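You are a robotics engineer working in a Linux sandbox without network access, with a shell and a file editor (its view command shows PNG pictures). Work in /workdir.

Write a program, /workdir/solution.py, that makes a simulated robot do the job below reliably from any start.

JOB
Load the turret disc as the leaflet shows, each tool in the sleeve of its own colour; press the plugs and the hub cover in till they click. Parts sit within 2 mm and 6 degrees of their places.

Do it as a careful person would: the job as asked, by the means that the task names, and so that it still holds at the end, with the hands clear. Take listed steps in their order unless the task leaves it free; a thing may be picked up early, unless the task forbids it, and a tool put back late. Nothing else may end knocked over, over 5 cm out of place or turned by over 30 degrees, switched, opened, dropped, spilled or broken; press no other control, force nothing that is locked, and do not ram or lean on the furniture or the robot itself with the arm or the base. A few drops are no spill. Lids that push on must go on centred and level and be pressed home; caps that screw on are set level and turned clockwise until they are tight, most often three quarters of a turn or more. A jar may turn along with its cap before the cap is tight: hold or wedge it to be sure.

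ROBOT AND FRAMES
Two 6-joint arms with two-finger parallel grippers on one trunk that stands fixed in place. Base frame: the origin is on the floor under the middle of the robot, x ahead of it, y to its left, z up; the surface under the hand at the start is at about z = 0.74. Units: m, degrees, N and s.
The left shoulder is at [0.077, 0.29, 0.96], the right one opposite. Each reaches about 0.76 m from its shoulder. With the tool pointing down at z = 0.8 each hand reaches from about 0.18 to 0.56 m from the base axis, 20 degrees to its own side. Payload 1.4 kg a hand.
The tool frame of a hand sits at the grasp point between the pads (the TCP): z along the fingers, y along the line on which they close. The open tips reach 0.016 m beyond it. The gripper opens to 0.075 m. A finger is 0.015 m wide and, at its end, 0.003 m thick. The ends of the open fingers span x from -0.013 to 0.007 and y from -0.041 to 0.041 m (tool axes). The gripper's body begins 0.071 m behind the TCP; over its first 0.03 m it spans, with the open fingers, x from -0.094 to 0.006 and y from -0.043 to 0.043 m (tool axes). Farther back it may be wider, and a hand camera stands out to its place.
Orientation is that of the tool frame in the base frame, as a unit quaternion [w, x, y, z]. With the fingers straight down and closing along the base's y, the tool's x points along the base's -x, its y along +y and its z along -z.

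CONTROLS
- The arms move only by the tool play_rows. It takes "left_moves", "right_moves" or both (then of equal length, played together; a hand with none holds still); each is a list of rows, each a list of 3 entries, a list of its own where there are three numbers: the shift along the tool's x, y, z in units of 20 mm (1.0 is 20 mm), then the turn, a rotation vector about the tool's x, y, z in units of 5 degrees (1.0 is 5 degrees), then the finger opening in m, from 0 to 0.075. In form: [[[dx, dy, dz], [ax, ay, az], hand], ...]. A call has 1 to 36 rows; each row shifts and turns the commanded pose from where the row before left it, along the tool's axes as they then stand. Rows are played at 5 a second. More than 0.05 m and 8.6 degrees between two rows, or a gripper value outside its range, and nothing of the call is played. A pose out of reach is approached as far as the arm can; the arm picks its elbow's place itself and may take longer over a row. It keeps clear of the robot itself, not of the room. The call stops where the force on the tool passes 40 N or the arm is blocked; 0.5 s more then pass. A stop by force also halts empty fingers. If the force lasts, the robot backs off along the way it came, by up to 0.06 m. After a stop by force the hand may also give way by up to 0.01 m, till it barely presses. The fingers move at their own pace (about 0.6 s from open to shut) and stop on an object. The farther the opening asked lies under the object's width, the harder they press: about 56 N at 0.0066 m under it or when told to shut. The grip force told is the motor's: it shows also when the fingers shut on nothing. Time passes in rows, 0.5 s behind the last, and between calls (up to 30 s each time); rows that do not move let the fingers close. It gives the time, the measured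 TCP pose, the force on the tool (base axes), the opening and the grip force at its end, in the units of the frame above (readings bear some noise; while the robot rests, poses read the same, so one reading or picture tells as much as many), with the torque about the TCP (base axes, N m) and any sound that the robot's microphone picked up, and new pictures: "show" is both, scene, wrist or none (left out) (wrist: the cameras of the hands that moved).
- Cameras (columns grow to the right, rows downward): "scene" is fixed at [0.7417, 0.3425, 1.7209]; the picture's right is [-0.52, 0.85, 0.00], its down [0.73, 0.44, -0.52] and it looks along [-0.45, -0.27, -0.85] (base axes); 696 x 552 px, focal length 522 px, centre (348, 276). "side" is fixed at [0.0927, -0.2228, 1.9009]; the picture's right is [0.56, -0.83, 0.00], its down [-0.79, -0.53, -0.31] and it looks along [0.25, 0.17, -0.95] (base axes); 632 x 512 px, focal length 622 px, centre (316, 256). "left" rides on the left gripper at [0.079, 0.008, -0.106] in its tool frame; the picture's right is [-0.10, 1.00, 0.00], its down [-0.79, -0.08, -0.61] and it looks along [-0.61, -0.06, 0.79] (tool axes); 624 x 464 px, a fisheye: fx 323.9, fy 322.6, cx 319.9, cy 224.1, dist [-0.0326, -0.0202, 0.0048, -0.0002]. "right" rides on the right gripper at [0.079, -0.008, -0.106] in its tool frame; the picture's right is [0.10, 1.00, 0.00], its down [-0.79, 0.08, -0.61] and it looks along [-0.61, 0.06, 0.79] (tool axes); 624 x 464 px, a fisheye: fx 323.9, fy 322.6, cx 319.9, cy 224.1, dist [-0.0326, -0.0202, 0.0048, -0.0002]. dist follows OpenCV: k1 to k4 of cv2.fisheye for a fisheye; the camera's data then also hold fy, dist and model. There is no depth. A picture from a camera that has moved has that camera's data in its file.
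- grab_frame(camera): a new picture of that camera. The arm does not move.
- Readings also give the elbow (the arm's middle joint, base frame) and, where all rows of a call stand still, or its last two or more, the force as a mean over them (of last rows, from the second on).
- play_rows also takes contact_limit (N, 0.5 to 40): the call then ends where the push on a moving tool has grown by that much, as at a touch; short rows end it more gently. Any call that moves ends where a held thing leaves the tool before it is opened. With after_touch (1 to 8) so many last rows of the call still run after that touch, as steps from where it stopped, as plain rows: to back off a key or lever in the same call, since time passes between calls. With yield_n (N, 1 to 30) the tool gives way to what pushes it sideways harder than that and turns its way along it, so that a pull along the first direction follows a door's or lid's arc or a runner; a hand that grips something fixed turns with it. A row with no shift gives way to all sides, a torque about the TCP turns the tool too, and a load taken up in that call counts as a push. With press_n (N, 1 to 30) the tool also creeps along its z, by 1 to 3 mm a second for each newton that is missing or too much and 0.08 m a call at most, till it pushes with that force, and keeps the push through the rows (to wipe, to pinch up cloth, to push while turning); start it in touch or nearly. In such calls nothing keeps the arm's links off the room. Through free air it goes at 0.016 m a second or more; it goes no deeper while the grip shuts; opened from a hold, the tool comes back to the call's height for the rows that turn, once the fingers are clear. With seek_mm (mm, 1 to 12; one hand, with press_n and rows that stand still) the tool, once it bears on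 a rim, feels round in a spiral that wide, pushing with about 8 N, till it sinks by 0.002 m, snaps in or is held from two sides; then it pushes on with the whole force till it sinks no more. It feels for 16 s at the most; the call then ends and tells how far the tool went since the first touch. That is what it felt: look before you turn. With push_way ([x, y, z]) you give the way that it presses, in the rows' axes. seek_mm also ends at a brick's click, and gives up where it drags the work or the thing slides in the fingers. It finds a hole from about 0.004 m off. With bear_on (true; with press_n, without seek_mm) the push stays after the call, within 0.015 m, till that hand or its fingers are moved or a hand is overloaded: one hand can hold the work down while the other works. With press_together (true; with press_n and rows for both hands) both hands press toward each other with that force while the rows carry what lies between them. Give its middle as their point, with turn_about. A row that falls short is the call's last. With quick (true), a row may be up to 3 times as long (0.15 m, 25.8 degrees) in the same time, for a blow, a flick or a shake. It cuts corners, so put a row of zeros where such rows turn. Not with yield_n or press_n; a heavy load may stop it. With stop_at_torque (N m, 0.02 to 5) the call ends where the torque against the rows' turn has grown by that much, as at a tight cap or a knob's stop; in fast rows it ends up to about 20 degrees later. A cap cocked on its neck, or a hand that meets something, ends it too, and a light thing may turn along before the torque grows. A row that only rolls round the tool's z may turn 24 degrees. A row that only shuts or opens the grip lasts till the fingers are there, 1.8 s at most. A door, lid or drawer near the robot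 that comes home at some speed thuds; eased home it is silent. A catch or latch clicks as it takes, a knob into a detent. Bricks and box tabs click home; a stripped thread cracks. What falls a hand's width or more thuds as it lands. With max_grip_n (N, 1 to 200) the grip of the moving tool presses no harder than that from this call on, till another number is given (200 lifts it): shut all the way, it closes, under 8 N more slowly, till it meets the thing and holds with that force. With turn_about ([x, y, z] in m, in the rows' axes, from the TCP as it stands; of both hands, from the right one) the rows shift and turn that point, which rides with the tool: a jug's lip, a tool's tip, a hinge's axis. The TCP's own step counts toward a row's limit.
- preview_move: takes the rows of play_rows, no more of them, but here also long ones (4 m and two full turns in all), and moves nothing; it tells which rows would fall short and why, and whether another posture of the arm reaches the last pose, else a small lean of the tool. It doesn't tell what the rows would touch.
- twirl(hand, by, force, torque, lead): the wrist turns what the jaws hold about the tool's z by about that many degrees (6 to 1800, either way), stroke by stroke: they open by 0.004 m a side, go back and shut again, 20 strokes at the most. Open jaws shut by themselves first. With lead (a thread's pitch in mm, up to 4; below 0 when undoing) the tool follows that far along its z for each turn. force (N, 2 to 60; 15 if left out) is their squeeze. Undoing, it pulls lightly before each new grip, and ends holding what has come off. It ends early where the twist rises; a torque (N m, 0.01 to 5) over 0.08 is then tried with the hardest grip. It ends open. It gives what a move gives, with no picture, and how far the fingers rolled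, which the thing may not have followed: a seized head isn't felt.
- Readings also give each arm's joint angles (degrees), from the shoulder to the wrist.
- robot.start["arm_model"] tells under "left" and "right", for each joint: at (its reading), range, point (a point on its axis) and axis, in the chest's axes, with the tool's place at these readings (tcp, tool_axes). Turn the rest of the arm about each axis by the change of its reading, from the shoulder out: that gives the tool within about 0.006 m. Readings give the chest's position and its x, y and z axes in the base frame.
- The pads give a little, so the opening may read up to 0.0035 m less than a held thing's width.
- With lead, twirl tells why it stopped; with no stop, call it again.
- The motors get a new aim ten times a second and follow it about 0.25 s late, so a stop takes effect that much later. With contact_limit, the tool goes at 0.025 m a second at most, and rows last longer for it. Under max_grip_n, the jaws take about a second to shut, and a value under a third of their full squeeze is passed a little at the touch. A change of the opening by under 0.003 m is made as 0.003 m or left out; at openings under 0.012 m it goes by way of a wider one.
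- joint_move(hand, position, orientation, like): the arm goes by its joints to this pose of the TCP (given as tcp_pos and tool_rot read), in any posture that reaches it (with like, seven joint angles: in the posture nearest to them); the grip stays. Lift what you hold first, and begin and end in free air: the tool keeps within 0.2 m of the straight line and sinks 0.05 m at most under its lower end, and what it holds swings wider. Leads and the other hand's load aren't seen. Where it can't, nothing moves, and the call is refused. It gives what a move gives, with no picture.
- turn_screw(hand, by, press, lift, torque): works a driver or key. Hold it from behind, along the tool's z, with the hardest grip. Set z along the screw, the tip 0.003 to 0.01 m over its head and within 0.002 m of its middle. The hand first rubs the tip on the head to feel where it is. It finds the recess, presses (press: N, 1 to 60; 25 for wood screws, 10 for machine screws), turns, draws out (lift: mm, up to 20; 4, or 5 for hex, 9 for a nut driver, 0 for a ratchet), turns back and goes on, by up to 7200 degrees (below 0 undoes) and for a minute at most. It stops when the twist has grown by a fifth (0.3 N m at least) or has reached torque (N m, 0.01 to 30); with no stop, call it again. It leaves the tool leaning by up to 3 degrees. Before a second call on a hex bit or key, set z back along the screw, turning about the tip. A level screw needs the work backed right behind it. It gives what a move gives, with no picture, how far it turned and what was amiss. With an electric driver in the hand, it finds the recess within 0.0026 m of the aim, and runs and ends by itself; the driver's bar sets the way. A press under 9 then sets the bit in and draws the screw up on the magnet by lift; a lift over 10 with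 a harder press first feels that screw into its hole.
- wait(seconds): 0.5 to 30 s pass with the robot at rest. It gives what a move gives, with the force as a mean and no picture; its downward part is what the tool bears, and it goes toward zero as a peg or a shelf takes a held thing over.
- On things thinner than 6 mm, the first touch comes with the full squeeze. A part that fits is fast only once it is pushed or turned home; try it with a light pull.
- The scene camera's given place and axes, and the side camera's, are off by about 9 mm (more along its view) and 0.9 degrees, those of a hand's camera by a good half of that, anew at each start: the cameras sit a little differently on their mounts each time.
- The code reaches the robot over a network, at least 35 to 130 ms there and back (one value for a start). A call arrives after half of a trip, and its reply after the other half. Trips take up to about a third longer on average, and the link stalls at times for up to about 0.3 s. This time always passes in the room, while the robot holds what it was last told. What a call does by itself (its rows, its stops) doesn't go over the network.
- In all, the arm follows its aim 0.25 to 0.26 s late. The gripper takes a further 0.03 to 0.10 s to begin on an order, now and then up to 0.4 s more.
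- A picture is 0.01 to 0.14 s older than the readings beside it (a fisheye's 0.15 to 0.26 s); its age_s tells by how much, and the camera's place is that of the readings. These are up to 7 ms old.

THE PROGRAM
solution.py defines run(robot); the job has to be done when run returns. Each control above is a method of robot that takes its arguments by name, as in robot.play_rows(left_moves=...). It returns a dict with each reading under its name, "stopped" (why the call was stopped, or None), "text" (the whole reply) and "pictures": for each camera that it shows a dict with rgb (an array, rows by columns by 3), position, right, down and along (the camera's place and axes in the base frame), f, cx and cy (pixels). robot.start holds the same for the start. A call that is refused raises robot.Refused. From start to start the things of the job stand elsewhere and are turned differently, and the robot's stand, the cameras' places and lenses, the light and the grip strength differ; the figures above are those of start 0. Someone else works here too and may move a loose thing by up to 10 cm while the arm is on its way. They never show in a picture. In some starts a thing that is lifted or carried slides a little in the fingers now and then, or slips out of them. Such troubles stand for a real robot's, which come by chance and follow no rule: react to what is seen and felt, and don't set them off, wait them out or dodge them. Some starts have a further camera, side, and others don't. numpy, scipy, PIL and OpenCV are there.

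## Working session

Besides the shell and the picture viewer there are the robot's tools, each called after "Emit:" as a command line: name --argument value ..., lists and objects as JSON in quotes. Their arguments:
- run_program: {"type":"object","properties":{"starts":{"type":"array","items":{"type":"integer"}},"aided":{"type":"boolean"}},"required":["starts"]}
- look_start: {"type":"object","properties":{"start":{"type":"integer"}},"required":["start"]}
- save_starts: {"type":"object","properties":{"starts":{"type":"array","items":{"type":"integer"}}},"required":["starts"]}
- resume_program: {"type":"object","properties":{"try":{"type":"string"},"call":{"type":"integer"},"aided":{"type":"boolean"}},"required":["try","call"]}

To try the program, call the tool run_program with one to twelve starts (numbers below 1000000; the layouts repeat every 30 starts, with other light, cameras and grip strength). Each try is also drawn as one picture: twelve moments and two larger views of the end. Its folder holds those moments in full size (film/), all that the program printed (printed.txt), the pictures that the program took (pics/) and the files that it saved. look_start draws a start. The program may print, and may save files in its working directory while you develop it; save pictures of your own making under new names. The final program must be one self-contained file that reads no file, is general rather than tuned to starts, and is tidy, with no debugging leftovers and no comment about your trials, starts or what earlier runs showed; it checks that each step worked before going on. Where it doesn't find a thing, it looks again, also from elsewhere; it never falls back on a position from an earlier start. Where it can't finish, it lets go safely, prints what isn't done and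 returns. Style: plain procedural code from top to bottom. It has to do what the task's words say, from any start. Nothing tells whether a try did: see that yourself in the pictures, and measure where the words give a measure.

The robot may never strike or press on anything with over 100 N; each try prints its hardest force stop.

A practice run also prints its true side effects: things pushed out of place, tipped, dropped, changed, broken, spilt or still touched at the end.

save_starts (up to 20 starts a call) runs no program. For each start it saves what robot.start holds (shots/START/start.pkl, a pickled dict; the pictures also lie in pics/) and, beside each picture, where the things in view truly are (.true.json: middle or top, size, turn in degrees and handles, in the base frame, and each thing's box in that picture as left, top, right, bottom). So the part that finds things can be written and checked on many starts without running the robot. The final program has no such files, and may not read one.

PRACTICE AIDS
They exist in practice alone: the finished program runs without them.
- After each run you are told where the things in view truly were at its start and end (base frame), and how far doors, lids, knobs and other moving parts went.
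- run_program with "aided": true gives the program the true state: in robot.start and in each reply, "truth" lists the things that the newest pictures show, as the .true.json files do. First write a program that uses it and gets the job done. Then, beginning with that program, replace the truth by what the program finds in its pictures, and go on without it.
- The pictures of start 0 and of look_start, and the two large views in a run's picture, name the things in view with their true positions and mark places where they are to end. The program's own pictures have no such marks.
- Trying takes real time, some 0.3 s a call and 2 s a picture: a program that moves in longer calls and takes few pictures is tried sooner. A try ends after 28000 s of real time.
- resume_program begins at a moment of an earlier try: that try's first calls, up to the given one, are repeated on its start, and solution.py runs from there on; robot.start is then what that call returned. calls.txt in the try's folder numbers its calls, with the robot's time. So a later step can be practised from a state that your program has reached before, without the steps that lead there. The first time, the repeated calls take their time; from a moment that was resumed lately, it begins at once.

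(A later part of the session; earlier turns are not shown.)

```bash
cd /workdir && cat src/e_calib.py src/e_room.py src/g_survey.py
```

```text
# ---------------------------------------------------------------- learning how far the arms are off

def make_view(arm, picture):
    if "lens" not in arm:
        arm["lens"] = make_lens(picture)
    view = dict(arm=arm, lens=arm["lens"], rgb=picture["rgb"], joints=arm["joints"], slack=arm["slack"], width=arm["width"])
    return place_view(view, tool_now(arm))


def place_view(view, tool):
    view.update(tool=tool, camera=tool @ camera_mount(view["arm"], view["arm"]["tune"]), hand=gripper(tool, view["width"]))
    return view


def balance(views):
    """Sets a camera's colour gains so that the table's wood has its usual colour."""
    table = np.stack(np.meshgrid(np.linspace(0.22, 0.6, 30), np.linspace(-0.5, 0.5, 60), [TABLE]), -1)[:, :, 0]
    rgb = np.concatenate([sample(view["rgb"], pixels(view, table)).reshape(-1, 3) for view in views]).astype(float)
    wood = rgb[(rgb[:, 0] > 1.35 * rgb[:, 2]) & (rgb[:, 0] > 1.08 * rgb[:, 1]) & (rgb[:, 0] > 60)]
    ratios = np.median(wood / wood[:, 1:2], 0)
    views[0]["lens"]["gain"] = np.array(PALETTE["wood"][:3]) / ratios / np.median(wood[:, 1])


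def whitener(information, shift, turn):
    """Turns a pose's error into standard deviations, allowing for this much error that no picture reveals."""
    spread = np.linalg.inv(information + np.eye(6)) + np.diag([shift] * 3 + [turn] * 3) ** 2
    return np.linalg.cholesky(np.linalg.inv(spread)).T


def note_disc(view, disc, result):
    """Keeps where the disc was seen from the camera."""
    view["arm"]["fixes"].append((view["joints"], view["slack"], inverse(disc["pose"]) @ view["camera"],
                                 whitener(result["information"], 0.0005, 0.1 * DEG)))


def note_fingers(views):
    """Finds the open fingers in the clearest of these pictures, and so where the camera sits on the hand."""
    trials = []
    for view in views:
        fingers = gripper(view["tool"], view["width"])[:2]
        for reach in (24, 12):
            result = fit(fingers, [dict(view, hand=view["hand"][2:])], [], [0.006] * 3 + [0.2 * DEG] * 3, reach, view["tool"])
        tool = fingers[0]["pose"] @ pose([0, -view["width"] / 2, 0])
        trials.append((result["share"], inverse(tool) @ view["camera"], whitener(result["information"], 0.0004, DEG)))
    views[0]["arm"]["finger_fixes"] = [max(trials, key=lambda trial: trial[0])[1:]]


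def calibrate(job):
    """Fits both arms' errors and the disc's place to all that has been noted."""
    size = len(TUNE_MEAN)

    def misfit(values):
        disc = pose([*values[-3:-1], TABLE]) @ spin(2, values[-1])
        parts = []
        for arm, tune in zip(job["arms"], values[:-3].reshape(2, size)):
            parts.append((tune - TUNE_MEAN) / TUNE_SPREAD)
            mount = camera_mount(arm, tune)
            if arm["fixes"]:
                joints, slack, seen, whiten = (np.array(x) for x in zip(*arm["fixes"]))
                errors = (whiten @ to_six(seen @ inverse(modelled_tool(arm, joints, slack, tune) @ mount) @ disc)[..., None])[..., 0]
                parts.append((errors / (1 + (errors ** 2).sum(1, keepdims=True) / 25) ** 0.35).ravel())
            parts += [whiten @ to_six(seen @ inverse(mount)) for seen, whiten in arm["finger_fixes"]]
        return np.concatenate(parts)

    disc = job["disc"]["pose"]
    first = np.concatenate([arm["tune"] for arm in job["arms"]] + [[*disc[:2, 3], heading(disc)]])
    values = least_squares(misfit, first, x_scale=np.r_[TUNE_SPREAD, TUNE_SPREAD, 0.01, 0.01, 0.01], max_nfev=15).x
    for arm, tune in zip(job["arms"], values[:-3].reshape(2, size)):
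        arm["tune"] = tune
    job["disc"]["pose"] = pose([*values[-3:-1], TABLE]) @ spin(2, values[-1])


def spot_disc(view):
    """Searches one picture for the disc; notes and returns it if it is there."""
    room = room_round(pose([0.4, 0, TABLE]))[:2]
    chart = make_chart([view], room[:1], (0.2, -0.4), (0.66, 0.4))
    for place in sweep(chart, SHAPES["disc"], raised(np.eye(4), TABLE), np.arange(-15, 16, 5) * DEG, 1):
        disc = make_thing("disc", place)
        for reach in (14, 6, 3):
            result = fit([disc], [view], room, [0.02] * 3 + [4 * DEG] * 3, reach, raised(disc["pose"], 0.06))
        if result["share"] > 0.5 and result["amount"] > 120:
            note_disc(view, disc, result)
            return disc


# ---------------------------------------------------------------- free room

CELL, MAP_CORNER, MAP_SIZE = 0.002, np.array([-0.4, -1.2]), (800, 1200)
MARGINS = (0.0, 0.002, 0.004, 0.007, 0.011, 0.017)


def relief(things):
    """Maps of the things' heights, widened by each of the margins."""
    heights = np.full(MAP_SIZE, TABLE, np.float32)
    for thing in things:
        for part in thing["shape"]["solids"] if thing["name"] != "table" else ():
            cells = (carry(thing["pose"], part["corners"])[:, :2] - MAP_CORNER) / CELL
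            box = tuple(slice(int(a), int(b) + 2) for a, b in zip(cells.min(0), cells.max(0)))
            planes = part["planes"] @ inverse(thing["pose"])
            rise = np.where(np.abs(planes[:, 2]) < 1e-4, 1e-4, planes[:, 2])
            levels = -((np.moveaxis(np.mgrid[box], 0, -1) * CELL + MAP_CORNER) @ planes[:, :2].T + planes[:, 3]) / rise
            top, bottom = levels[..., rise > 0].min(-1), levels[..., rise < 0].max(-1)
            heights[box] = np.maximum(heights[box], np.where(top > bottom, top, 0))
    discs = [np.hypot(*np.mgrid[-9:10, -9:10]) * CELL <= margin + CELL / 4 for margin in MARGINS]
    return np.stack([cv2.dilate(heights, disc.astype(np.uint8)) for disc in discs], -1)


def under(maps, points):
    cells = np.clip(np.nan_to_num((points[..., :2] - MAP_CORNER) / CELL + 0.5).astype(int), 0, np.array(MAP_SIZE) - 1)
    return maps[cells[..., 0], cells[..., 1]]


def clearance(maps, points):
    """How many of the margins all these points keep."""
    return (under(maps, points) < points[..., 2:]).all(-2).sum(-1)


def skin(solids, spacing):
    """Points spread over the solids' surfaces."""
    points = [part["corners"] for part in solids]
    for corners in points[:]:
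        for a, b, c in corners[ConvexHull(corners).simplices]:
            count = int(np.linalg.norm([b - a, c - a, c - b], axis=1).max() / spacing) + 1
            points.append([a + ((b - a) * i + (c - a) * j) / count for i in range(count + 1) for j in range(count + 1 - i)])
    points = np.concatenate(points)
    return points[np.unique(np.floor(points / spacing), axis=0, return_index=True)[1]]


FINGER_SKIN = np.concatenate([FINGERS[1]["solids"][0]["corners"], skin(FINGERS[1]["solids"][:1], 0.005), skin(FINGERS[1]["solids"][1:], 0.009)])
PALM_SKIN = skin(PALM["solids"] + (block("dark", (0, 80), (-12, 12), (-122, -108)),), 0.013)
CAMERA_SKIN = skin([block("dark", (-11, 11), (-11, 11), (-22, 0))], 0.007)
WRIST_SKIN = carry(spin(1, np.pi / 2), skin([rod("dark", 62, -35, 98)], 0.02))


def hand_points(arm, q, tools, width):
    """Points all over the hand, its camera and the wrist, put a little low the farther they are from the fingertips."""
    fingers = [(FINGER_SKIN + [0, width / 2, 0]) * [1, side, 1] for side in (1, -1)]
    local = np.concatenate(fingers + [PALM_SKIN, carry(arm["mount"], CAMERA_SKIN)])
    doubt = 0.0005 + 0.035 * np.hypot(local[:, 0], local[:, 2] - 0.013)
    return np.concatenate([carry(tools, local) - doubt[:, None] * UP, carry(joint_frames(arm, q)[4], WRIST_SKIN) - 0.01 * UP], -2)


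def leaning_readings(arm, tools, room=DEG):
    """Joint readings for these poses, each leaned outward as far as is needed to keep the joints in range."""
    x, y, _ = (tools[:, :3, 3] - arm["base"]).T
    about = pose(tools[:, :3, 3]) @ spin(2, np.arctan2(y, x))
    q = readings_for(arm, about[:, None] @ spin(1, -np.arange(0, 50, 0.25) * DEG) @ (inverse(about) @ tools)[:, None])
    fits = joint_room(arm, q) > room
    return np.where(fits.any(1)[:, None], q[np.arange(len(q)), fits.argmax(1)], np.nan)


# ---------------------------------------------------------------- looking round

PARKED = (45, 0.26, 1.02, 0, 0)
ROUND = ((48, 0.27, 1.0, 0, -4), (22, 0.26, 1.0, -12, -5), (-10, 0.25, 1.0, 0, -6), (-45, 0.28, 1.0, 0, -3), (-52, 0.43, 0.96, 20, 12),
         (-28, 0.42, 0.96, -35, 10), (-12, 0.42, 0.96, 5, 11), (15, 0.42, 0.96, 0, 10), (42, 0.42, 0.96, 0, 10))
SECOND_ROUND = tuple((azimuth, 0.3, height, 0, lean) for height, lean in ((0.98, 0), (1.05, 15)) for azimuth in (-55, -40, -25, -10))


def seen_in(arm, reply):
    return make_view(arm, reply["pictures"][arm["hand"]])


def look_round(job, stops):
    """Takes each hand's camera through these stops, while the other hand is parked."""
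    views = []
    for arm in job["arms"]:
        views += [seen_in(arm, swing(job, arm, [joints_for(arm, round_foot(arm, *stop))], True)) for stop in stops]
        swing(job, arm, [joints_for(arm, round_foot(arm, *PARKED))])
    return views


def first_look(job):
    views = [seen_in(arm, job["robot"].start) for arm in job["arms"]]
    for arm in job["arms"]:
        arm["opening"] = 0.075
        swing(job, arm, [joints_for(arm, round_foot(arm, *PARKED))])
    return views + look_round(job, ROUND)


def table_bounds(job):
    corners = carry(job["disc"]["pose"], SHAPES["table"]["corners"])
    return corners.min(0)[:2], corners.max(0)[:2]


def learn_room(job, views):
    """Calibrates the arms on the disc and finds what stands fixed; tells whether the disc was there."""
    for arm in job["arms"]:
        own = [view for view in views if view["arm"] is arm]
        balance(own)
        note_fingers(own[:4])
        arm["fixes"] = []
    discs = [disc for disc in map(spot_disc, views) if disc]
    if not all(arm["fixes"] for arm in job["arms"]):
        return False
    job["disc"] = discs[len(discs) // 2]
    calibrate(job)
    for view in views:
        place_view(view, modelled_tool(view["arm"], view["joints"], view["slack"], view["arm"]["tune"]))
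    job["fixtures"] = room_round(job["disc"]["pose"])
    find_fixtures(job, views, *table_bounds(job))
    return True
```

```bash
cd /workdir && cat src/f_find.py
```

```text
# ---------------------------------------------------------------- finding things

PARTS = ["cover"] + ["plug"] * 3 + ["holder"] * 5 + [colour + kind for kind in (" sleeve", " tool") for colour in SHANKS]


def everything(job):
    return job["fixtures"] + [job["disc"]] + job["parts"]


def without(things, absent):
    return [thing for thing in things if not any(thing is each for each in absent)]


def others(job, *things):
    return without(everything(job), things)


def loose(job, name=None):
    return [part for part in job["parts"] if name in (None, part["name"]) and not part["done"]]


def middle_of(thing):
    return carry(thing["pose"], thing["shape"]["middle"])


def is_within(place, low, high):
    return (place[:2] > low).all() and (place[:2] < high).all()


def is_over(thing, place):
    corners, local = thing["shape"]["corners"], carry(inverse(thing["pose"]), place)
    return ((local > corners.min(0)) & (local < corners.max(0)))[..., :2].all(-1)


def seat_of(job, name, station):
    place = job["disc"]["pose"] @ (pose([0, 0, 0.06]) if station is None else STATIONS[station])
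    return raised(place, SEAT_HEIGHTS[name.split()[-1]])


def sockets(job, name):
    """The poses in which a part of this name may stand in its rack or in the seat that is being filled."""
    rack_name, places = SOCKETS.get(name.split()[-1], ("", []))
    racks = [rack["pose"] for rack in job["fixtures"] if rack["name"] == rack_name]
    seats = [seat_of(job, *job["step"])] if job["step"] and job["step"][0] == name else []
    return [rack @ pose(np.array(at) / 1000) @ spin(2, np.pi) for rack in racks for at in places] + seats


def settle(thing, views, scene, reach=10, blur=1.2):
    """Slides and turns a thing on its support till it suits the pictures, and rates it."""
    turn = 0.15 if thing["kind"] in ("holder", "rack", "leaflet") or slant(thing["pose"]) > 0.2 else 1e-4
    result = fit([thing], views, scene, [0.01, 0.01, 1e-4, 1e-4, 1e-4, turn], reach, pose(middle_of(thing)), blur)
    colours, area = agreement(thing, views, scene)
    thing.update(rating=colours + result["share"] * result["amount"] / (result["amount"] + 8), seen=area, colours=colours, share=result["share"])
    return thing


def find_fixtures(job, views, low, high):
    """Finds the two racks and the leaflet in a region, or finds them anew if they have shifted."""
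    chart = make_chart(views, job["fixtures"][:3] + [job["disc"]], low, high, 0.006)
    for name, widest in (("tool rack", 90), ("holder rack", 90), ("leaflet", 40)):
        known = [thing for thing in job["fixtures"] if thing["name"] == name]
        if all(is_within(middle_of(thing), low, high) for thing in known):
            scene, least = others(job, *known), max([0.6] + [settle(dict(thing), views, others(job, thing), 4, 1.5)["rating"] + 0.1 for thing in known])
            places = sweep(chart, SHAPES[name], pose([0, 0, TABLE]), np.arange(-widest, widest, 5) * DEG, 3)
            found = sorted((settle(make_thing(name, place), views, scene, 12, 1.5) for place in places), key=lambda thing: thing["rating"])
            if found and found[-1]["rating"] > least:
                note("  fixture", name, mm(found[-1]["pose"][:3, 3]), "%.2f > %.2f" % (found[-1]["rating"], least)) if known else 0  #dev
                job["fixtures"] = without(job["fixtures"], known) + found[-1:]


def nearest_views(views, place, count):
    """The pictures that show a place best."""
    def worth(view):
        offset = place - view["camera"][:3, 3]
        far = trace(view["camera"][:3, 3], unit(offset)[None], view["hand"])[0][0]
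        return is_valid(view, pixels(view, place)) * (0.3 + (far > 1)) / np.linalg.norm(offset)
    return [view for view in sorted(views, key=worth)[-count:] if worth(view) > 0]


def overlaps(a, b):
    return np.linalg.norm((middle_of(a) - middle_of(b))[:2]) < 0.022 and not b["done"]


def is_in_reach(job, place):
    return min(np.linalg.norm((place - arm["base"])[:2]) for arm in job["arms"]) < 0.72 and not any(
        is_over(thing, place) for thing in job["fixtures"] if thing["name"] == "leaflet")


def is_free_table(job, place):
    table, *rest = job["fixtures"]
    return is_over(table, place) and is_in_reach(job, place) and not any(is_over(thing, place) for thing in rest if thing["name"] != "platform") and (
        np.linalg.norm((place - job["disc"]["pose"][:3, 3])[:2]) > 0.11)


def best_fit(name, places, views, scene):
    return max((settle(make_thing(name, place), views, scene) for place in places), key=lambda thing: thing["rating"])


def turned_round(place, angles):
    return place @ spin(2, np.array(angles) * DEG)


def is_likely(job, thing):
    return thing["rating"] > 0.7 and thing["share"] > 0.5 and is_in_reach(job, middle_of(thing))


def standing_candidates(job, chart, views, name, count):
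    """Rated guesses at parts of one name that stand upright on the table, in a rack or in a seat."""
    turns = np.arange(0, 90, 30) * DEG if name == "holder" else [0.0]
    places = [place for place in sweep(chart, SHAPES[name], pose([0, 0, TABLE]), turns) if is_free_table(job, place[:3, 3])][:2 * count + 2]
    low, high = chart["grid"][0, 0, :2], chart["grid"][-1, -1, :2]
    for place in places + [p for p in sockets(job, name) if is_within(p[:, 3], low, high)]:
        near, scene = nearest_views(views, carry(place, SHAPES[name]["middle"]), 6), everything(job)
        if agreement(make_thing(name, place), near, scene)[0] > -0.25:
            for angles in ((0, 45), (0, 22, 45, 67)) if name == "holder" else ():
                place = best_fit(name, turned_round(place, angles), near, scene)["pose"]
            yield best_fit(name, turned_round(place, (0, 90, 180, 270) if name == "holder" else [0]), near, scene)


TUMBLES = np.concatenate([spin(2, np.arange(count) * 2 * np.pi / count) @ spin(1, tilt * DEG)
                          for tilt, count in ((0, 1), (22, 8), (45, 14), (67, 20), (87, 30), (110, 20), (135, 14), (158, 8), (180, 1))])
ON_CHAMFER = spin(2, np.arange(24) * 15 * DEG) @ spin(1, np.pi / 2) @ spin(2, 135 * DEG)


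def colour_peaks(chart, colour, size):
    """The points in space at which a patch of this colour and size may be, the likeliest first."""
    levels, patches = TABLE + np.arange(1, 21) * 0.006, []
    for *_, behind, tints in chart["views"]:
        votes = np.min([support(tints, colour, np.roll(behind, shift, (0, 1))) for shift in ((0, 0), (2, 0), (-2, 0), (0, 2), (0, -2))], 0)
        patches.append(cv2.dilate(np.maximum(votes, 0), np.ones((3, 3))))
    cube = np.dstack([gather(chart, patches, level) ** 3 for level in levels])
    cube = gaussian_filter(cube, size / 4 / np.array([chart["cell"], chart["cell"], 0.006]), mode="constant")
    peaks = sorted(np.argwhere((cube == maximum_filter(cube, 9)) & (cube > 0.01)), key=lambda peak: -cube[tuple(peak)])
    return [chart["grid"][i, j] + levels[k] * UP for i, j, k in peaks]


def gap_under(form, places, ground):
    """How high a shape floats at these poses; what stands well above a point of it counts as a wall beside it."""
    points = carry(places, form["points"])
    gaps = points[..., 2] - under(ground, points)
    return np.where(gaps > -0.007, gaps, points[..., 2] - TABLE).min(-1)


def rested(thing, ground):
    """Two poses for a fitted thing: rolled level as it leans, and rocked on till it rests on what is under it."""
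    form, turn = thing["shape"], thing["pose"][:3, :3]
    bearing, tilt = np.arctan2(turn[1, 2], turn[0, 2]), slant(thing["pose"])
    roll = heading(inverse(spin(2, bearing) @ spin(1, tilt)) @ thing["pose"]) * (thing["kind"] == "holder")
    step = np.pi / 4 if abs(np.cos(2 * roll)) < 0.4 else np.pi / 2
    roll = np.round(roll / step) * step if np.sin(tilt) > 0.5 else roll
    rocks = np.linspace(-50, 50, 201) * DEG
    places = pose(carry(thing["pose"], form["balance"])) @ spin(2, bearing) @ spin(1, tilt + rocks) @ spin(2, roll) @ pose(-form["balance"])
    gaps = gap_under(form, places, ground)
    rest = np.where(gaps == maximum_filter(gaps, 21), np.abs(rocks), 9).argmin()
    return places[100], raised(places[rest], -gaps[rest])


def marking(name):
    """The colour by which a part is searched for, and the corners of what has that colour."""
    form = SHAPES[name]
    colour = next(part["colour"] for part in form["solids"] if COLOURS[part["colour"]] not in form["unmarked"])
    return colour, np.concatenate([part["corners"] for part in form["solids"] if part["colour"] == colour])


def tumbled_guesses(name, places, views, scene, ground):
    """The part at those of these poses that are near the ground, the likeliest first and none much like another."""
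    chosen = []
    gaps = gap_under(SHAPES[name], places, ground)
    for place in sorted(raised(places, -gaps)[np.abs(gaps) < 0.014], key=lambda place: -agreement(make_thing(name, place), views, scene)[0]):
        if all(place[:3, 2] @ other[:3, 2] < np.cos(20 * DEG) for other in chosen):
            chosen.append(place)
    return [make_thing(name, place) for place in chosen]


def tumbled_fit(job, views, name, peak):
    """The best guess at a part that lies or leans in any way with its colour near a point, or None."""
    form, scene, near, marked = SHAPES[name], everything(job), nearest_views(views, peak, 5), marking(name)[1]
    ground, trials = cv2.erode(relief(scene)[..., 0], np.ones((3, 3))), []
    anchor = (marked.min(0) + marked.max(0)) / 2
    for stances, point, count in ((TUMBLES, anchor, 9), (TUMBLES, form["middle"], 9), (ON_CHAMFER, anchor, 3))[:2 + (name == "holder")]:
        for thing in tumbled_guesses(name, pose(peak) @ stances @ pose(-point), near[-3:], scene, ground)[:count]:
            for reach in (18, 6):
                fit([thing], near, scene, [0.008, 0.008, 0.004, 0.2, 0.2, 0.2], reach, pose(middle_of(thing)), 1.2)
            trials += [(settle(make_thing(name, place), near, scene), doubt) for place, doubt in zip(rested(thing, ground), (0.1, 0))]
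    finals = [(best_fit(name, turned_round(thing["pose"], (0, 90, 180, 270) if name == "holder" else [0]), near, scene), doubt)
              for thing, doubt in sorted(trials, key=lambda trial: trial[1] - trial[0]["rating"])[:3]]
    return max(finals, key=lambda trial: trial[0]["rating"] - trial[1])[0] if finals else None


def fallen_candidates(job, chart, views, name, count):
    """Rated guesses at parts of one name, in any stance."""
    colour, marked = marking(name)
    peaks = [peak for peak in colour_peaks(chart, colour, np.ptp(marked[:, 0])) if is_in_reach(job, peak)]
    return filter(None, [tumbled_fit(job, views, name, peak) for peak in peaks[:count + 2]])


def second_opinion(job, views, thing):
    """A part that seems to stand but fits poorly may in truth lie or lean."""
    if thing["rating"] > 1.1 or slant(thing["pose"]) > 0.01:
        return thing
    other = tumbled_fit(job, views, thing["name"], carry(thing["pose"], marking(thing["name"])[1].mean(0)))
    return other if other and other["rating"] > thing["rating"] + 0.15 else thing


def upside_down(part):
    middle = pose(part["shape"]["middle"])
    return part["pose"] @ middle @ spin(1, np.pi) @ inverse(middle)


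def streakiness(place, views):
    """How strongly the upper shaft of a tool at this pose is streaked along its length."""
    total = 0
    for view in views:
        across = unit(np.cross(place[:3, 2], view["camera"][:3, 3] - place[:3, 3]))
        points = carry(place, np.linspace(0.068, 0.094, 9)[:, None, None] * UP) + np.linspace(-0.005, 0.005, 13)[:, None] * across
        total += np.abs(np.diff(np.log(sample(view["rgb"], pixels(view, points)).mean((0, 2)) + 8))).sum()
    return total


def missing_parts(job):
    names = list(PARTS)
    for part in job["parts"]:
        names.remove(part["name"])
    return names


def find_parts(job, views, low, high):
    """Searches a region for the parts that are missing: the bulky ones first, so that they are not taken for tools.

    Returns the places of the best guesses that were too weak to be taken."""
    weak = []
    for guess in (standing_candidates, fallen_candidates):
        for tools in (False, True):
            names = [name for name in missing_parts(job) if name.endswith("tool") == tools]
            chart = names and make_chart(views, everything(job), low, high)
            candidates = [thing for name in dict.fromkeys(names) for thing in guess(job, chart, views, name, names.count(name))]
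            job.setdefault("candidates", []).extend(candidates)  #dev
            weak += [thing for thing in candidates if thing["rating"] > 0.3 and not is_likely(job, thing)]
            for thing in sorted(candidates, key=lambda thing: -thing["rating"]):
                if is_likely(job, thing) and thing["name"] in missing_parts(job) and not any(overlaps(thing, part) for part in job["parts"]):
                    job["parts"].append(second_opinion(job, views, thing))
                    thing = job["parts"][-1]; job["candidates"].append(thing)  #dev
                    note("  found", thing["name"], mm(thing["pose"][:3, 3]), "tilt %.0f rating %.2f share %.2f" % (slant(thing["pose"]) / DEG, thing["rating"], thing["share"]), true_state(thing)) if len(names) < 5 else 0  #dev
    return [middle_of(thing) for thing in sorted(weak, key=lambda thing: -thing["rating"]) if thing["name"] in missing_parts(job)]
```

```bash
cd /workdir && cat src/h_plan.py src/i_move.py
```

```text
# ---------------------------------------------------------------- choosing grasps

LEANS, FACINGS = np.arange(-172, 183, 6) * DEG, np.arange(24) * 15 * DEG
PAD = np.array([0.0, 0.0, 0.011])
# In mm: how wide a part is where it is held, how deep it goes into its seat,
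# and at what height on it the fingertips end when they come from its top and from its foot.
HOLDS = {"cover": (54, 8, 13, 17), "plug": (22, 12, 17, 10), "holder": (44, 36, 43, 60), "sleeve": (32, 26, 27.5, 34),
         "white tool": (28, 37, 57, 73), "orange tool": (28, 37, 57, 73), "green tool": (14, 37, 48, 55),
         "red tool": (10, 37, 48, 55), "blue tool": (12, 37, 50, 55)}
GAPS = (0.008, 0.0045)
NEAREST_SPOT = 0.2
TIGHTNESS = np.array([np.inf, 16, 8, 3, 1, 0.3, 0])
FINGERTIP = np.array([corner for corner in FINGERS[1]["solids"][0]["corners"] if corner[2] > 0 and corner[1] == 0])


def hold_of(part):
    return dict(zip(("width", "depth", "from top", "from foot"), np.array(HOLDS.get(part["name"]) or HOLDS[part["kind"]]) / 1000))


def lift_of(part):
    """How far a part must rise to be free of the table or of a bore."""
    return 0.012 + hold_of(part)["depth"] * (part["pose"][2, 3] > TABLE + 0.002 and slant(part["pose"]) < 0.5)


def heights(places, points):
    return carry(places, points)[..., 2]


def grasps(part, place):
    """Tool poses round a part at a place, by their lean and facing in the part's axes; the fingertips stay off its support."""
    tools, hold = tool_pose((0, 0, 0), FACINGS, LEANS[:, None]) @ pose(-PAD), hold_of(part)
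    tips = heights(tools, FINGERTIP)
    tools = place @ raised(tools, np.where(np.abs(LEANS[:, None]) < np.pi / 2, hold["from top"] - tips.min(-1), hold["from foot"] - tips.max(-1)))
    return raised(tools, np.maximum(0, heights(place, part["shape"]["corners"]).min() + 0.002 - heights(tools, FINGERTIP).min(-1)))


def trouble(job, maps, part, place, gap, lift, care):
    """By arm, lean and facing, how awkward it is to hold the part at this place with the fingers so far open and to rise from there."""
    tools, costs = grasps(part, place), np.full((2, len(LEANS), len(FACINGS)), np.inf)
    lean = np.arccos(np.clip(-tools[..., 2, 2], -1, 1))
    usable = (lean < 66 * DEG) & (np.abs(tools[..., 2, 1]) < 0.3)
    habit = care * (lean / (22 * DEG)) ** 2 + ((lean * np.sign(tools[..., 2, 0]) + 12 * DEG) / (32 * DEG)) ** 2 + 15 * np.abs(tools[..., 2, 1])
    tools, habit = tools[usable], habit[usable]
    for arm, cost in zip(job["arms"], costs):
        q = readings_for(arm, tools)
        room = np.minimum(joint_room(arm, q), joint_room(arm, readings_for(arm, raised(tools, lift))))
        fits = room > 3 * DEG
        level = np.zeros(room.shape, int)
        level[fits] = clearance(maps, hand_points(arm, q[fits], tools[fits], hold_of(part)["width"] + 2 * gap))
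        posture = (q[..., 4] / (40 * DEG)) ** 2 + (q[..., 5] / (130 * DEG)) ** 2 + 3 * np.exp(-room / (5 * DEG))
        posture += care * 3 * np.exp((STRAIGHTEST - q[..., 2]) / (10 * DEG))
        cost[usable] = np.where(fits, TIGHTNESS[level] + habit + posture, np.inf)
    return costs


def face_on(part, costs):
    """Rules out the facings that would take a square holder by its edges."""
    return np.where((np.arange(len(FACINGS)) % 6 > 0) & (part["kind"] == "holder"), np.inf, costs)


def pairings(part, here, there):
    """Adds the costs at both ends of a carry, by arm, lean, facing and the turn given to the part on the way."""
    index = np.arange(len(FACINGS))
    return face_on(part, here)[..., None] + there[..., (index[:, None] + index) % len(index)]


def cheapest(job, part, total, goal, gaps, staged):
    arm, lean, facing, turn = np.unravel_index(total.argmin(), total.shape)
    return dict(cost=total.min(), part=part, arm=job["arms"][arm], grasp=inverse(part["pose"]) @ grasps(part, part["pose"])[lean, facing],
                gap=gaps[arm, lean, facing], goal=goal @ spin(2, FACINGS[turn]), staged=staged, choice=(arm, lean, facing))


def is_hidden(arm, maps, place, tools):
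    """For each tool pose, whether something stands between the hand's camera and a place."""
    eyes = (tools @ arm["mount"])[..., None, :3, 3]
    return clearance(maps, place + np.linspace(0.2, 1, 20)[:, None] * (eyes - place)) < 3


def picking_costs(job, maps, part):
    """The costs of taking a part from where it is, and the finger gaps that go with them."""
    costs = np.array([trouble(job, maps, part, part["pose"], gap, lift_of(part), 0.3) + k for k, gap in enumerate(GAPS)])
    blind = np.array([is_hidden(arm, maps, middle_of(part), raised(grasps(part, part["pose"]), 0.02)) for arm in job["arms"]])
    return costs.min(0) + 3 * blind + part.get("refused", 0), np.array(GAPS)[costs.argmin(0)]


def free_spots(job, maps, count, wanted=0.07):
    """Roomy places on the table, spread out and best near the robot."""
    places = np.dstack([*np.mgrid[:MAP_SIZE[0], :MAP_SIZE[1]], 0 * maps[..., 0]]) * CELL + [*MAP_CORNER, TABLE]
    free = (maps[..., 0] < TABLE + 0.001) & is_over(job["fixtures"][0], places) & (places[..., 0] > NEAREST_SPOT)
    room, places = cv2.distanceTransform(free.astype(np.uint8), cv2.DIST_L2, 5)[::5, ::5] * CELL, places[::5, ::5]
    away = np.linalg.norm(places - job["disc"]["pose"][:3, 3] + [0.1, 0, 0], axis=2)
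    worth, spots = np.where(room > 0.032, np.minimum(room, wanted) - 0.15 * away, -9), []
    while len(spots) < count and worth.max() > -9:
        spots.append(places[np.unravel_index(worth.argmax(), worth.shape)])
        worth[np.linalg.norm(places - spots[-1], axis=2) < 0.05] = -9
    return [pose(spot) for spot in spots]


def tipped(part, spot, heading_, tilt):
    """The pose in which a part touches the table at this tilt, with its middle over a spot."""
    turn = spin(2, heading_) @ spin(1, tilt) @ pose(-part["shape"]["middle"])
    return spot @ raised(turn, -heights(turn, part["shape"]["corners"]).min())


def plan_carry(job, part, seat):
    """The best way to bring a part to its seat: at once or, where that is much easier, by way of a free spot on the table.

    A fallen part that cannot be stood up from where it is, is first laid down so that it can."""
    maps = relief([thing for thing in everything(job) if thing is not part])
    here, gaps = picking_costs(job, maps, part)
    there = trouble(job, maps, part, seat, GAPS[1], hold_of(part)["depth"] + 0.015, 1.5 if part["kind"] in ("plug", "cover") else 1)
    there[:, np.abs(LEANS) > np.pi / 2] = np.inf
    turns = 1 if part["kind"] == "holder" else len(FACINGS)
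    plans = [cheapest(job, part, pairings(part, here, there)[..., :turns], seat, gaps, False)]
    detour = 15 if hold_of(part)["width"] < 0.015 else 3
    for spot in free_spots(job, maps, 14) if not plans[0]["cost"] < here.min() + there.min() + detour + 1 else ():
        midway = trouble(job, maps, part, spot, GAPS[0], 0.012, 0.3)
        onward = [pairings(part, np.roll(midway, -k, -1), there)[..., :turns].min() for k in range(len(FACINGS))]
        plans.append(cheapest(job, part, pairings(part, here, midway) + onward + detour, spot, gaps, True))
    lying = (55 if part["kind"] == "plug" else 88) * DEG
    tilt = max(slant(part["pose"]) - 68 * DEG, min(slant(part["pose"]), lying))
    for spot in free_spots(job, maps, 8, 0.1) if tilt > 30 * DEG and not min(plan["cost"] for plan in plans) < 25 else ():
        for angle in FACINGS[::2]:
            place = tipped(part, spot, angle, tilt)
            midway, flat = (trouble(job, maps, part, each, GAPS[0], 0.012, 0.3) for each in (place, tipped(part, spot, angle, lying)))
            onward = (flat.min((0, 2)) + np.where(np.abs(LEANS) < 45 * DEG, np.abs(LEANS) / (10 * DEG), np.inf)).min()
            plans.append(cheapest(job, part, pairings(part, here, midway) + onward + 25, place, gaps, True))
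    return min(plans, key=lambda plan: plan["cost"])


def plan_aside(job, part):
    """The best way to stand a part on a free spot well away from where it is."""
    maps = relief(others(job, part))
    here, gaps = picking_costs(job, maps, part)
    spots = [spot for spot in free_spots(job, maps, 14) if distance(spot, part["pose"]) > 0.1]
    return min((cheapest(job, part, pairings(part, here, trouble(job, maps, part, spot, GAPS[0], 0.012, 0.3)), spot, gaps, True)
                for spot in spots), key=lambda plan: plan["cost"])


def gets_shut_in(job, part):
    """Whether a part near the disc will be hard to take once the parts that go in before it are seated."""
    last = max(k for k, (name, _) in enumerate(STEPS) if name == part["name"])
    seated = [make_thing(name, seat_of(job, name, station)) for name, station in STEPS[:last]]
    now, later = (face_on(part, picking_costs(job, relief(others(job, part) + extra), part)[0]).min() for extra in ([], seated))
    return later > max(12, now + 5)


def in_the_way(job, part, seat, cost):
    """The fewest loose parts without which a part could be brought to its seat at much less than this cost."""
    def cost_without(things):
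        return plan_carry(dict(job, parts=without(job["parts"], things)), part, seat)["cost"]

    def nearness(thing):
        return min(distance(thing["pose"], place) for place in (part["pose"], seat))

    near = sorted((thing for thing in without(loose(job), [part]) if nearness(thing) < 0.16), key=nearness)
    least = cost_without(near)
    for thing in near[::-1] if least + 10 < cost else ():
        if cost_without(without(near, [thing])) < least + 4:
            near = without(near, [thing])
    return near if least + 10 < cost else []


# ---------------------------------------------------------------- shoving a part out of a place where it cannot be grasped

SHOVE = 0.035
ATTITUDES = (tool_pose((0, 0, 0), np.arange(-45, 46, 15)[:, None, None] * DEG, np.arange(-6, 64, 4)[:, None] * DEG)
             @ spin(2, np.arange(-100, 101, 25) * DEG) @ pose([0, 0, -0.0155]))


def shove_ways(job, maps, part):
    """The straight ways along which a part is free to slide, each with the cost of the place that it leads to, cheapest first."""
    ground, ways = cv2.erode(maps[..., 0], np.ones((3, 3))), []
    for way in ring(24):
        shifts, least = np.arange(14)[:, None] * 0.01 * way, np.inf
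        points = carry(pose(shifts) @ part["pose"], part["shape"]["points"])
        caught = (under(ground, points) > points[..., 2] + 0.003).sum(1)
        free = np.r_[(caught > caught[0]) | ~is_over(job["fixtures"][0], points + 0.04 * way).all(1), True].argmax()
        for shift in shifts[3:free:2]:
            place = pose(shift) @ part["pose"]
            cost = min(50, trouble(job, maps, part, place, GAPS[0], 0.012, 0.3).min()) + 70 * np.linalg.norm(shift)
            cost += 90 * min(np.linalg.norm((place[:3, 3] - arm["base"])[:2]) for arm in job["arms"])
            ways += [(cost, shift)] if cost < least - 2 else []
            least = min(least, cost)
    return sorted(ways, key=lambda way: way[0])


def shoves_along(arm, maps, own, shift, tip):
    """The two best poses from which an arm can push a part through a whole shift, with its shut tips aimed at a point."""
    way, tools = unit(shift), pose(tip) @ spin(2, np.arctan2(*(tip - arm["base"])[1::-1])) @ ATTITUDES
    tools = raised(tools, tip[2] - heights(tools, FINGERTIP).min(-1))
    fits = joint_room(arm, readings_for(arm, tools)) > 0
    tools, backs = tools[fits & (fits.cumsum(1) < 5)], np.arange(0.009, 0.07, 0.003)
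    points = hand_points(arm, readings_for(arm, tools), tools, 0.0)
    fingers = points[:, :2 * len(FINGER_SKIN):3]
    clear = np.array([(under(own, fingers - back * way) < fingers[..., 2]).all(1) for back in backs])
    shifts = (np.arange(0, np.linalg.norm(shift) + 0.02, 0.018)[:, None] - backs[clear.argmax(0)])[..., None] * way
    room = joint_room(arm, readings_for(arm, raised(pose(shifts) @ tools, np.array([0, 0.015])[:, None, None]))).min((0, 1))
    fits = np.nonzero(clear.any(0) & (room > 3 * DEG))[0]
    costs = TIGHTNESS[clearance(maps, points[fits] + shifts[:, fits, None]).min(0)] + 100 * backs[clear.argmax(0)[fits]]
    costs += 4 * np.exp(-room[fits] / (8 * DEG))
    return [(costs[k], pose(shifts[0, fits[k]]) @ tools[fits[k]]) for k in np.argsort(costs)[:2] if np.isfinite(costs[k])]


def plan_shoves(job, part):
    """Ways to push a part a little toward a better place, cheapest first. It is best pushed low down and at its middle."""
    maps, own, plans = relief(others(job, part)), relief([part])[..., 3], []
    middle, levels = carry(part["pose"], part["shape"]["balance"]), heights(part["pose"], part["shape"]["corners"])
    low = levels.min() + np.clip(middle[2] - levels.min() - 0.006, 0.003, 0.01)
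    for worth, shift in shove_ways(job, maps, part):
        for height, aside, extra in ((0, 0, 0), (0.4, 0, 3), (0, 1, 3), (0, -1, 3), (0.4, 1, 6), (0.4, -1, 6), (0.65, 0, 7)):
            tip = np.r_[middle[:2], low + height * (levels.max() - low)] + 0.006 * aside * np.cross(UP, unit(shift))
            for arm in job["arms"] if all(worth + extra + 3 < plan["cost"] for plan in plans) else ():
                plans += [dict(cost=worth + extra + cost, part=part, arm=arm, grasp=inverse(part["pose"]) @ tool, way=unit(shift))
                          for cost, tool in shoves_along(arm, maps, own, shift, tip)]
    return sorted(plans, key=lambda plan: plan["cost"])


# ---------------------------------------------------------------- getting about

RISES = np.arange(0, 0.3, 0.02)
LOWEST_CRUISE = TABLE + 0.1


def cruise_room(arm, maps, q):
    """How many margins the hand and its load keep at these joint readings, with height to spare for sagging and sliding."""
    tools = modelled_tool(arm, q, 0, arm["tune"])
    points = [hand_points(arm, q, tools, max(arm["width"], arm["opening"]))]
    if arm["held"]:
        points.append(carry(tools @ arm["grip"], arm["held"]["shape"]["corners"]) - 0.02 * UP)
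    return clearance(maps, np.concatenate(points, -2) - 0.015 * UP)


def column(arm, maps, tool):
    """Joint readings from a pose straight up as far as the arm goes, and the index from which the hand is clear of all things."""
    q = leaning_readings(arm, raised(tool, RISES), 3 * DEG)
    q = q[:np.r_[np.isnan(q[:, 0]), True].argmax()] if not np.isnan(q[0, 0]) else arm["joints"][None]
    return q, min(len(q) - 1, np.r_[cruise_room(arm, maps, q) == len(MARGINS), True].argmax())


def drawn_in(arm, q):
    """Joint readings that hold the hand high and near the arm's foot, in the same direction as these."""
    return joints_for(arm, round_foot(arm, arm["side"] * q[0] / DEG, 0.3, 1.04, 0, 10))


def travel(job, arm, tool, picture=False, spare=0.0):
    """Takes the hand straight up, then across by the lowest clear way, to a clear height over a pose; higher if it is blocked."""
    make_way(job, arm)
    maps = np.maximum(relief(others(job, arm["held"])), LOWEST_CRUISE) + spare
    up, first = column(arm, maps, tool_now(arm))
    arm.update(nudge=np.eye(4), trail=np.zeros(6), parked=False)
    down, last = column(arm, maps, tool)
    ways = [(up[:first + k + 1], [], down[last:last + k + 1][::-1]) for k in range(8)]
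    ways += [(up[:first + 3], [drawn_in(arm, up[0]), drawn_in(arm, down[0])], down[last:last + 3][::-1])]

    def room(way):
        stops = [way[0][-1], *way[1], way[2][0]]
        return cruise_room(arm, maps, np.concatenate([np.linspace(a, b, 30)[1:-1] for a, b in zip(stops[:-1], stops[1:])])).min()

    rise, across, sink = next((way for way in ways if room(way) == len(MARGINS)), None) or max(ways[::-1], key=room)
    note("travel", arm["hand"], len(rise), len(across), len(sink), room((rise, across, sink)))  #dev
    reply = swing(job, arm, rise[1:], pace=0.6) if len(rise) > 1 else dict(short=False, stopped=None)
    if reply["stopped"] and spare and arm["held"]:
        raise Dropped
    if spare or not reply["short"]:
        reply = swing(job, arm, [*across, *sink], picture)
        arm["trail"] = arm["command"] - arm["joints"]
    return travel(job, arm, tool, picture, 0.06) if reply["short"] and not spare else reply


def park(job, arm):
    if not arm["parked"]:
        travel(job, arm, round_foot(arm, *PARKED))
        arm["parked"] = True


def make_way(job, arm):
    park(job, job["arms"][arm is job["arms"][0]])


def glide(job, arm, tool, picture=False, pace=0.4):
    """Moves the tool straight to a pose, allowing for how the arm trails its command."""
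    start = tool_now(arm)
    shift, turn = tool[:3, 3] - start[:3, 3], to_six(inverse(start) @ tool)[3:]
    share = np.linspace(0, 1, 2 + int(np.linalg.norm(shift) / 0.012))[1:, None]
    tools = pose(share * shift) @ start @ from_six(share * np.r_[0, 0, 0, turn])
    return swing(job, arm, leaning_readings(arm, tools) + arm["trail"], picture, pace)


def miss(arm, tool, point):
    """How far a point that rides with the tool is from where it would be at this pose."""
    return carry(tool_now(arm), point) - carry(tool, point)


def steer(job, arm, tool, point=PAD, within=0.0006):
    """Corrects what is left between the tool and a pose near by; returns what is then still left."""
    for turn in range(3):
        arm["trail"], left = arm["command"] - arm["joints"], miss(arm, tool, point)
        if np.linalg.norm(left * [1, 1, within / 0.0015]) < within or (turn > 1 and np.linalg.norm(left) > 0.006):
            break
        if glide(job, arm, tool)["short"]:
            break
    return miss(arm, tool, point)


def push(job, arm, places, force, picture=False):
    """Bears straight down on the held part with a force, while aiming it at these poses in turn."""
    offsets = push_offsets(arm, arm["joints"], carry(forward(arm, arm["joints"]), arm["grip"][:3, 3]))
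    return swing(job, arm, readings_for(arm, np.array(places) @ inverse(arm["grip"])) + force * offsets, picture, 0.35)


def is_allowed(job, arm, tool, opening):
    """Whether the hand may come down to a pose: none like it has been barred, and the robot lets it."""
    if any(np.linalg.norm(to_six(inverse(barred) @ tool) * [1, 1, 1, 0.04, 0.04, 0.04]) < 0.012 for barred in arm["barred"]):
        return False
    make_way(job, arm)
    q = leaning_readings(arm, raised(pose([-0.001, 0, 0]) @ tool, np.array([0.04, -0.001])))
    path = np.concatenate([np.linspace(arm["command"], q[0], 7)[1:], q[1:]])
    return not np.isnan(path).any() and f" {len(path)} (row" not in job["robot"].preview_move(**rows_along(arm, path, opening))["text"]
```

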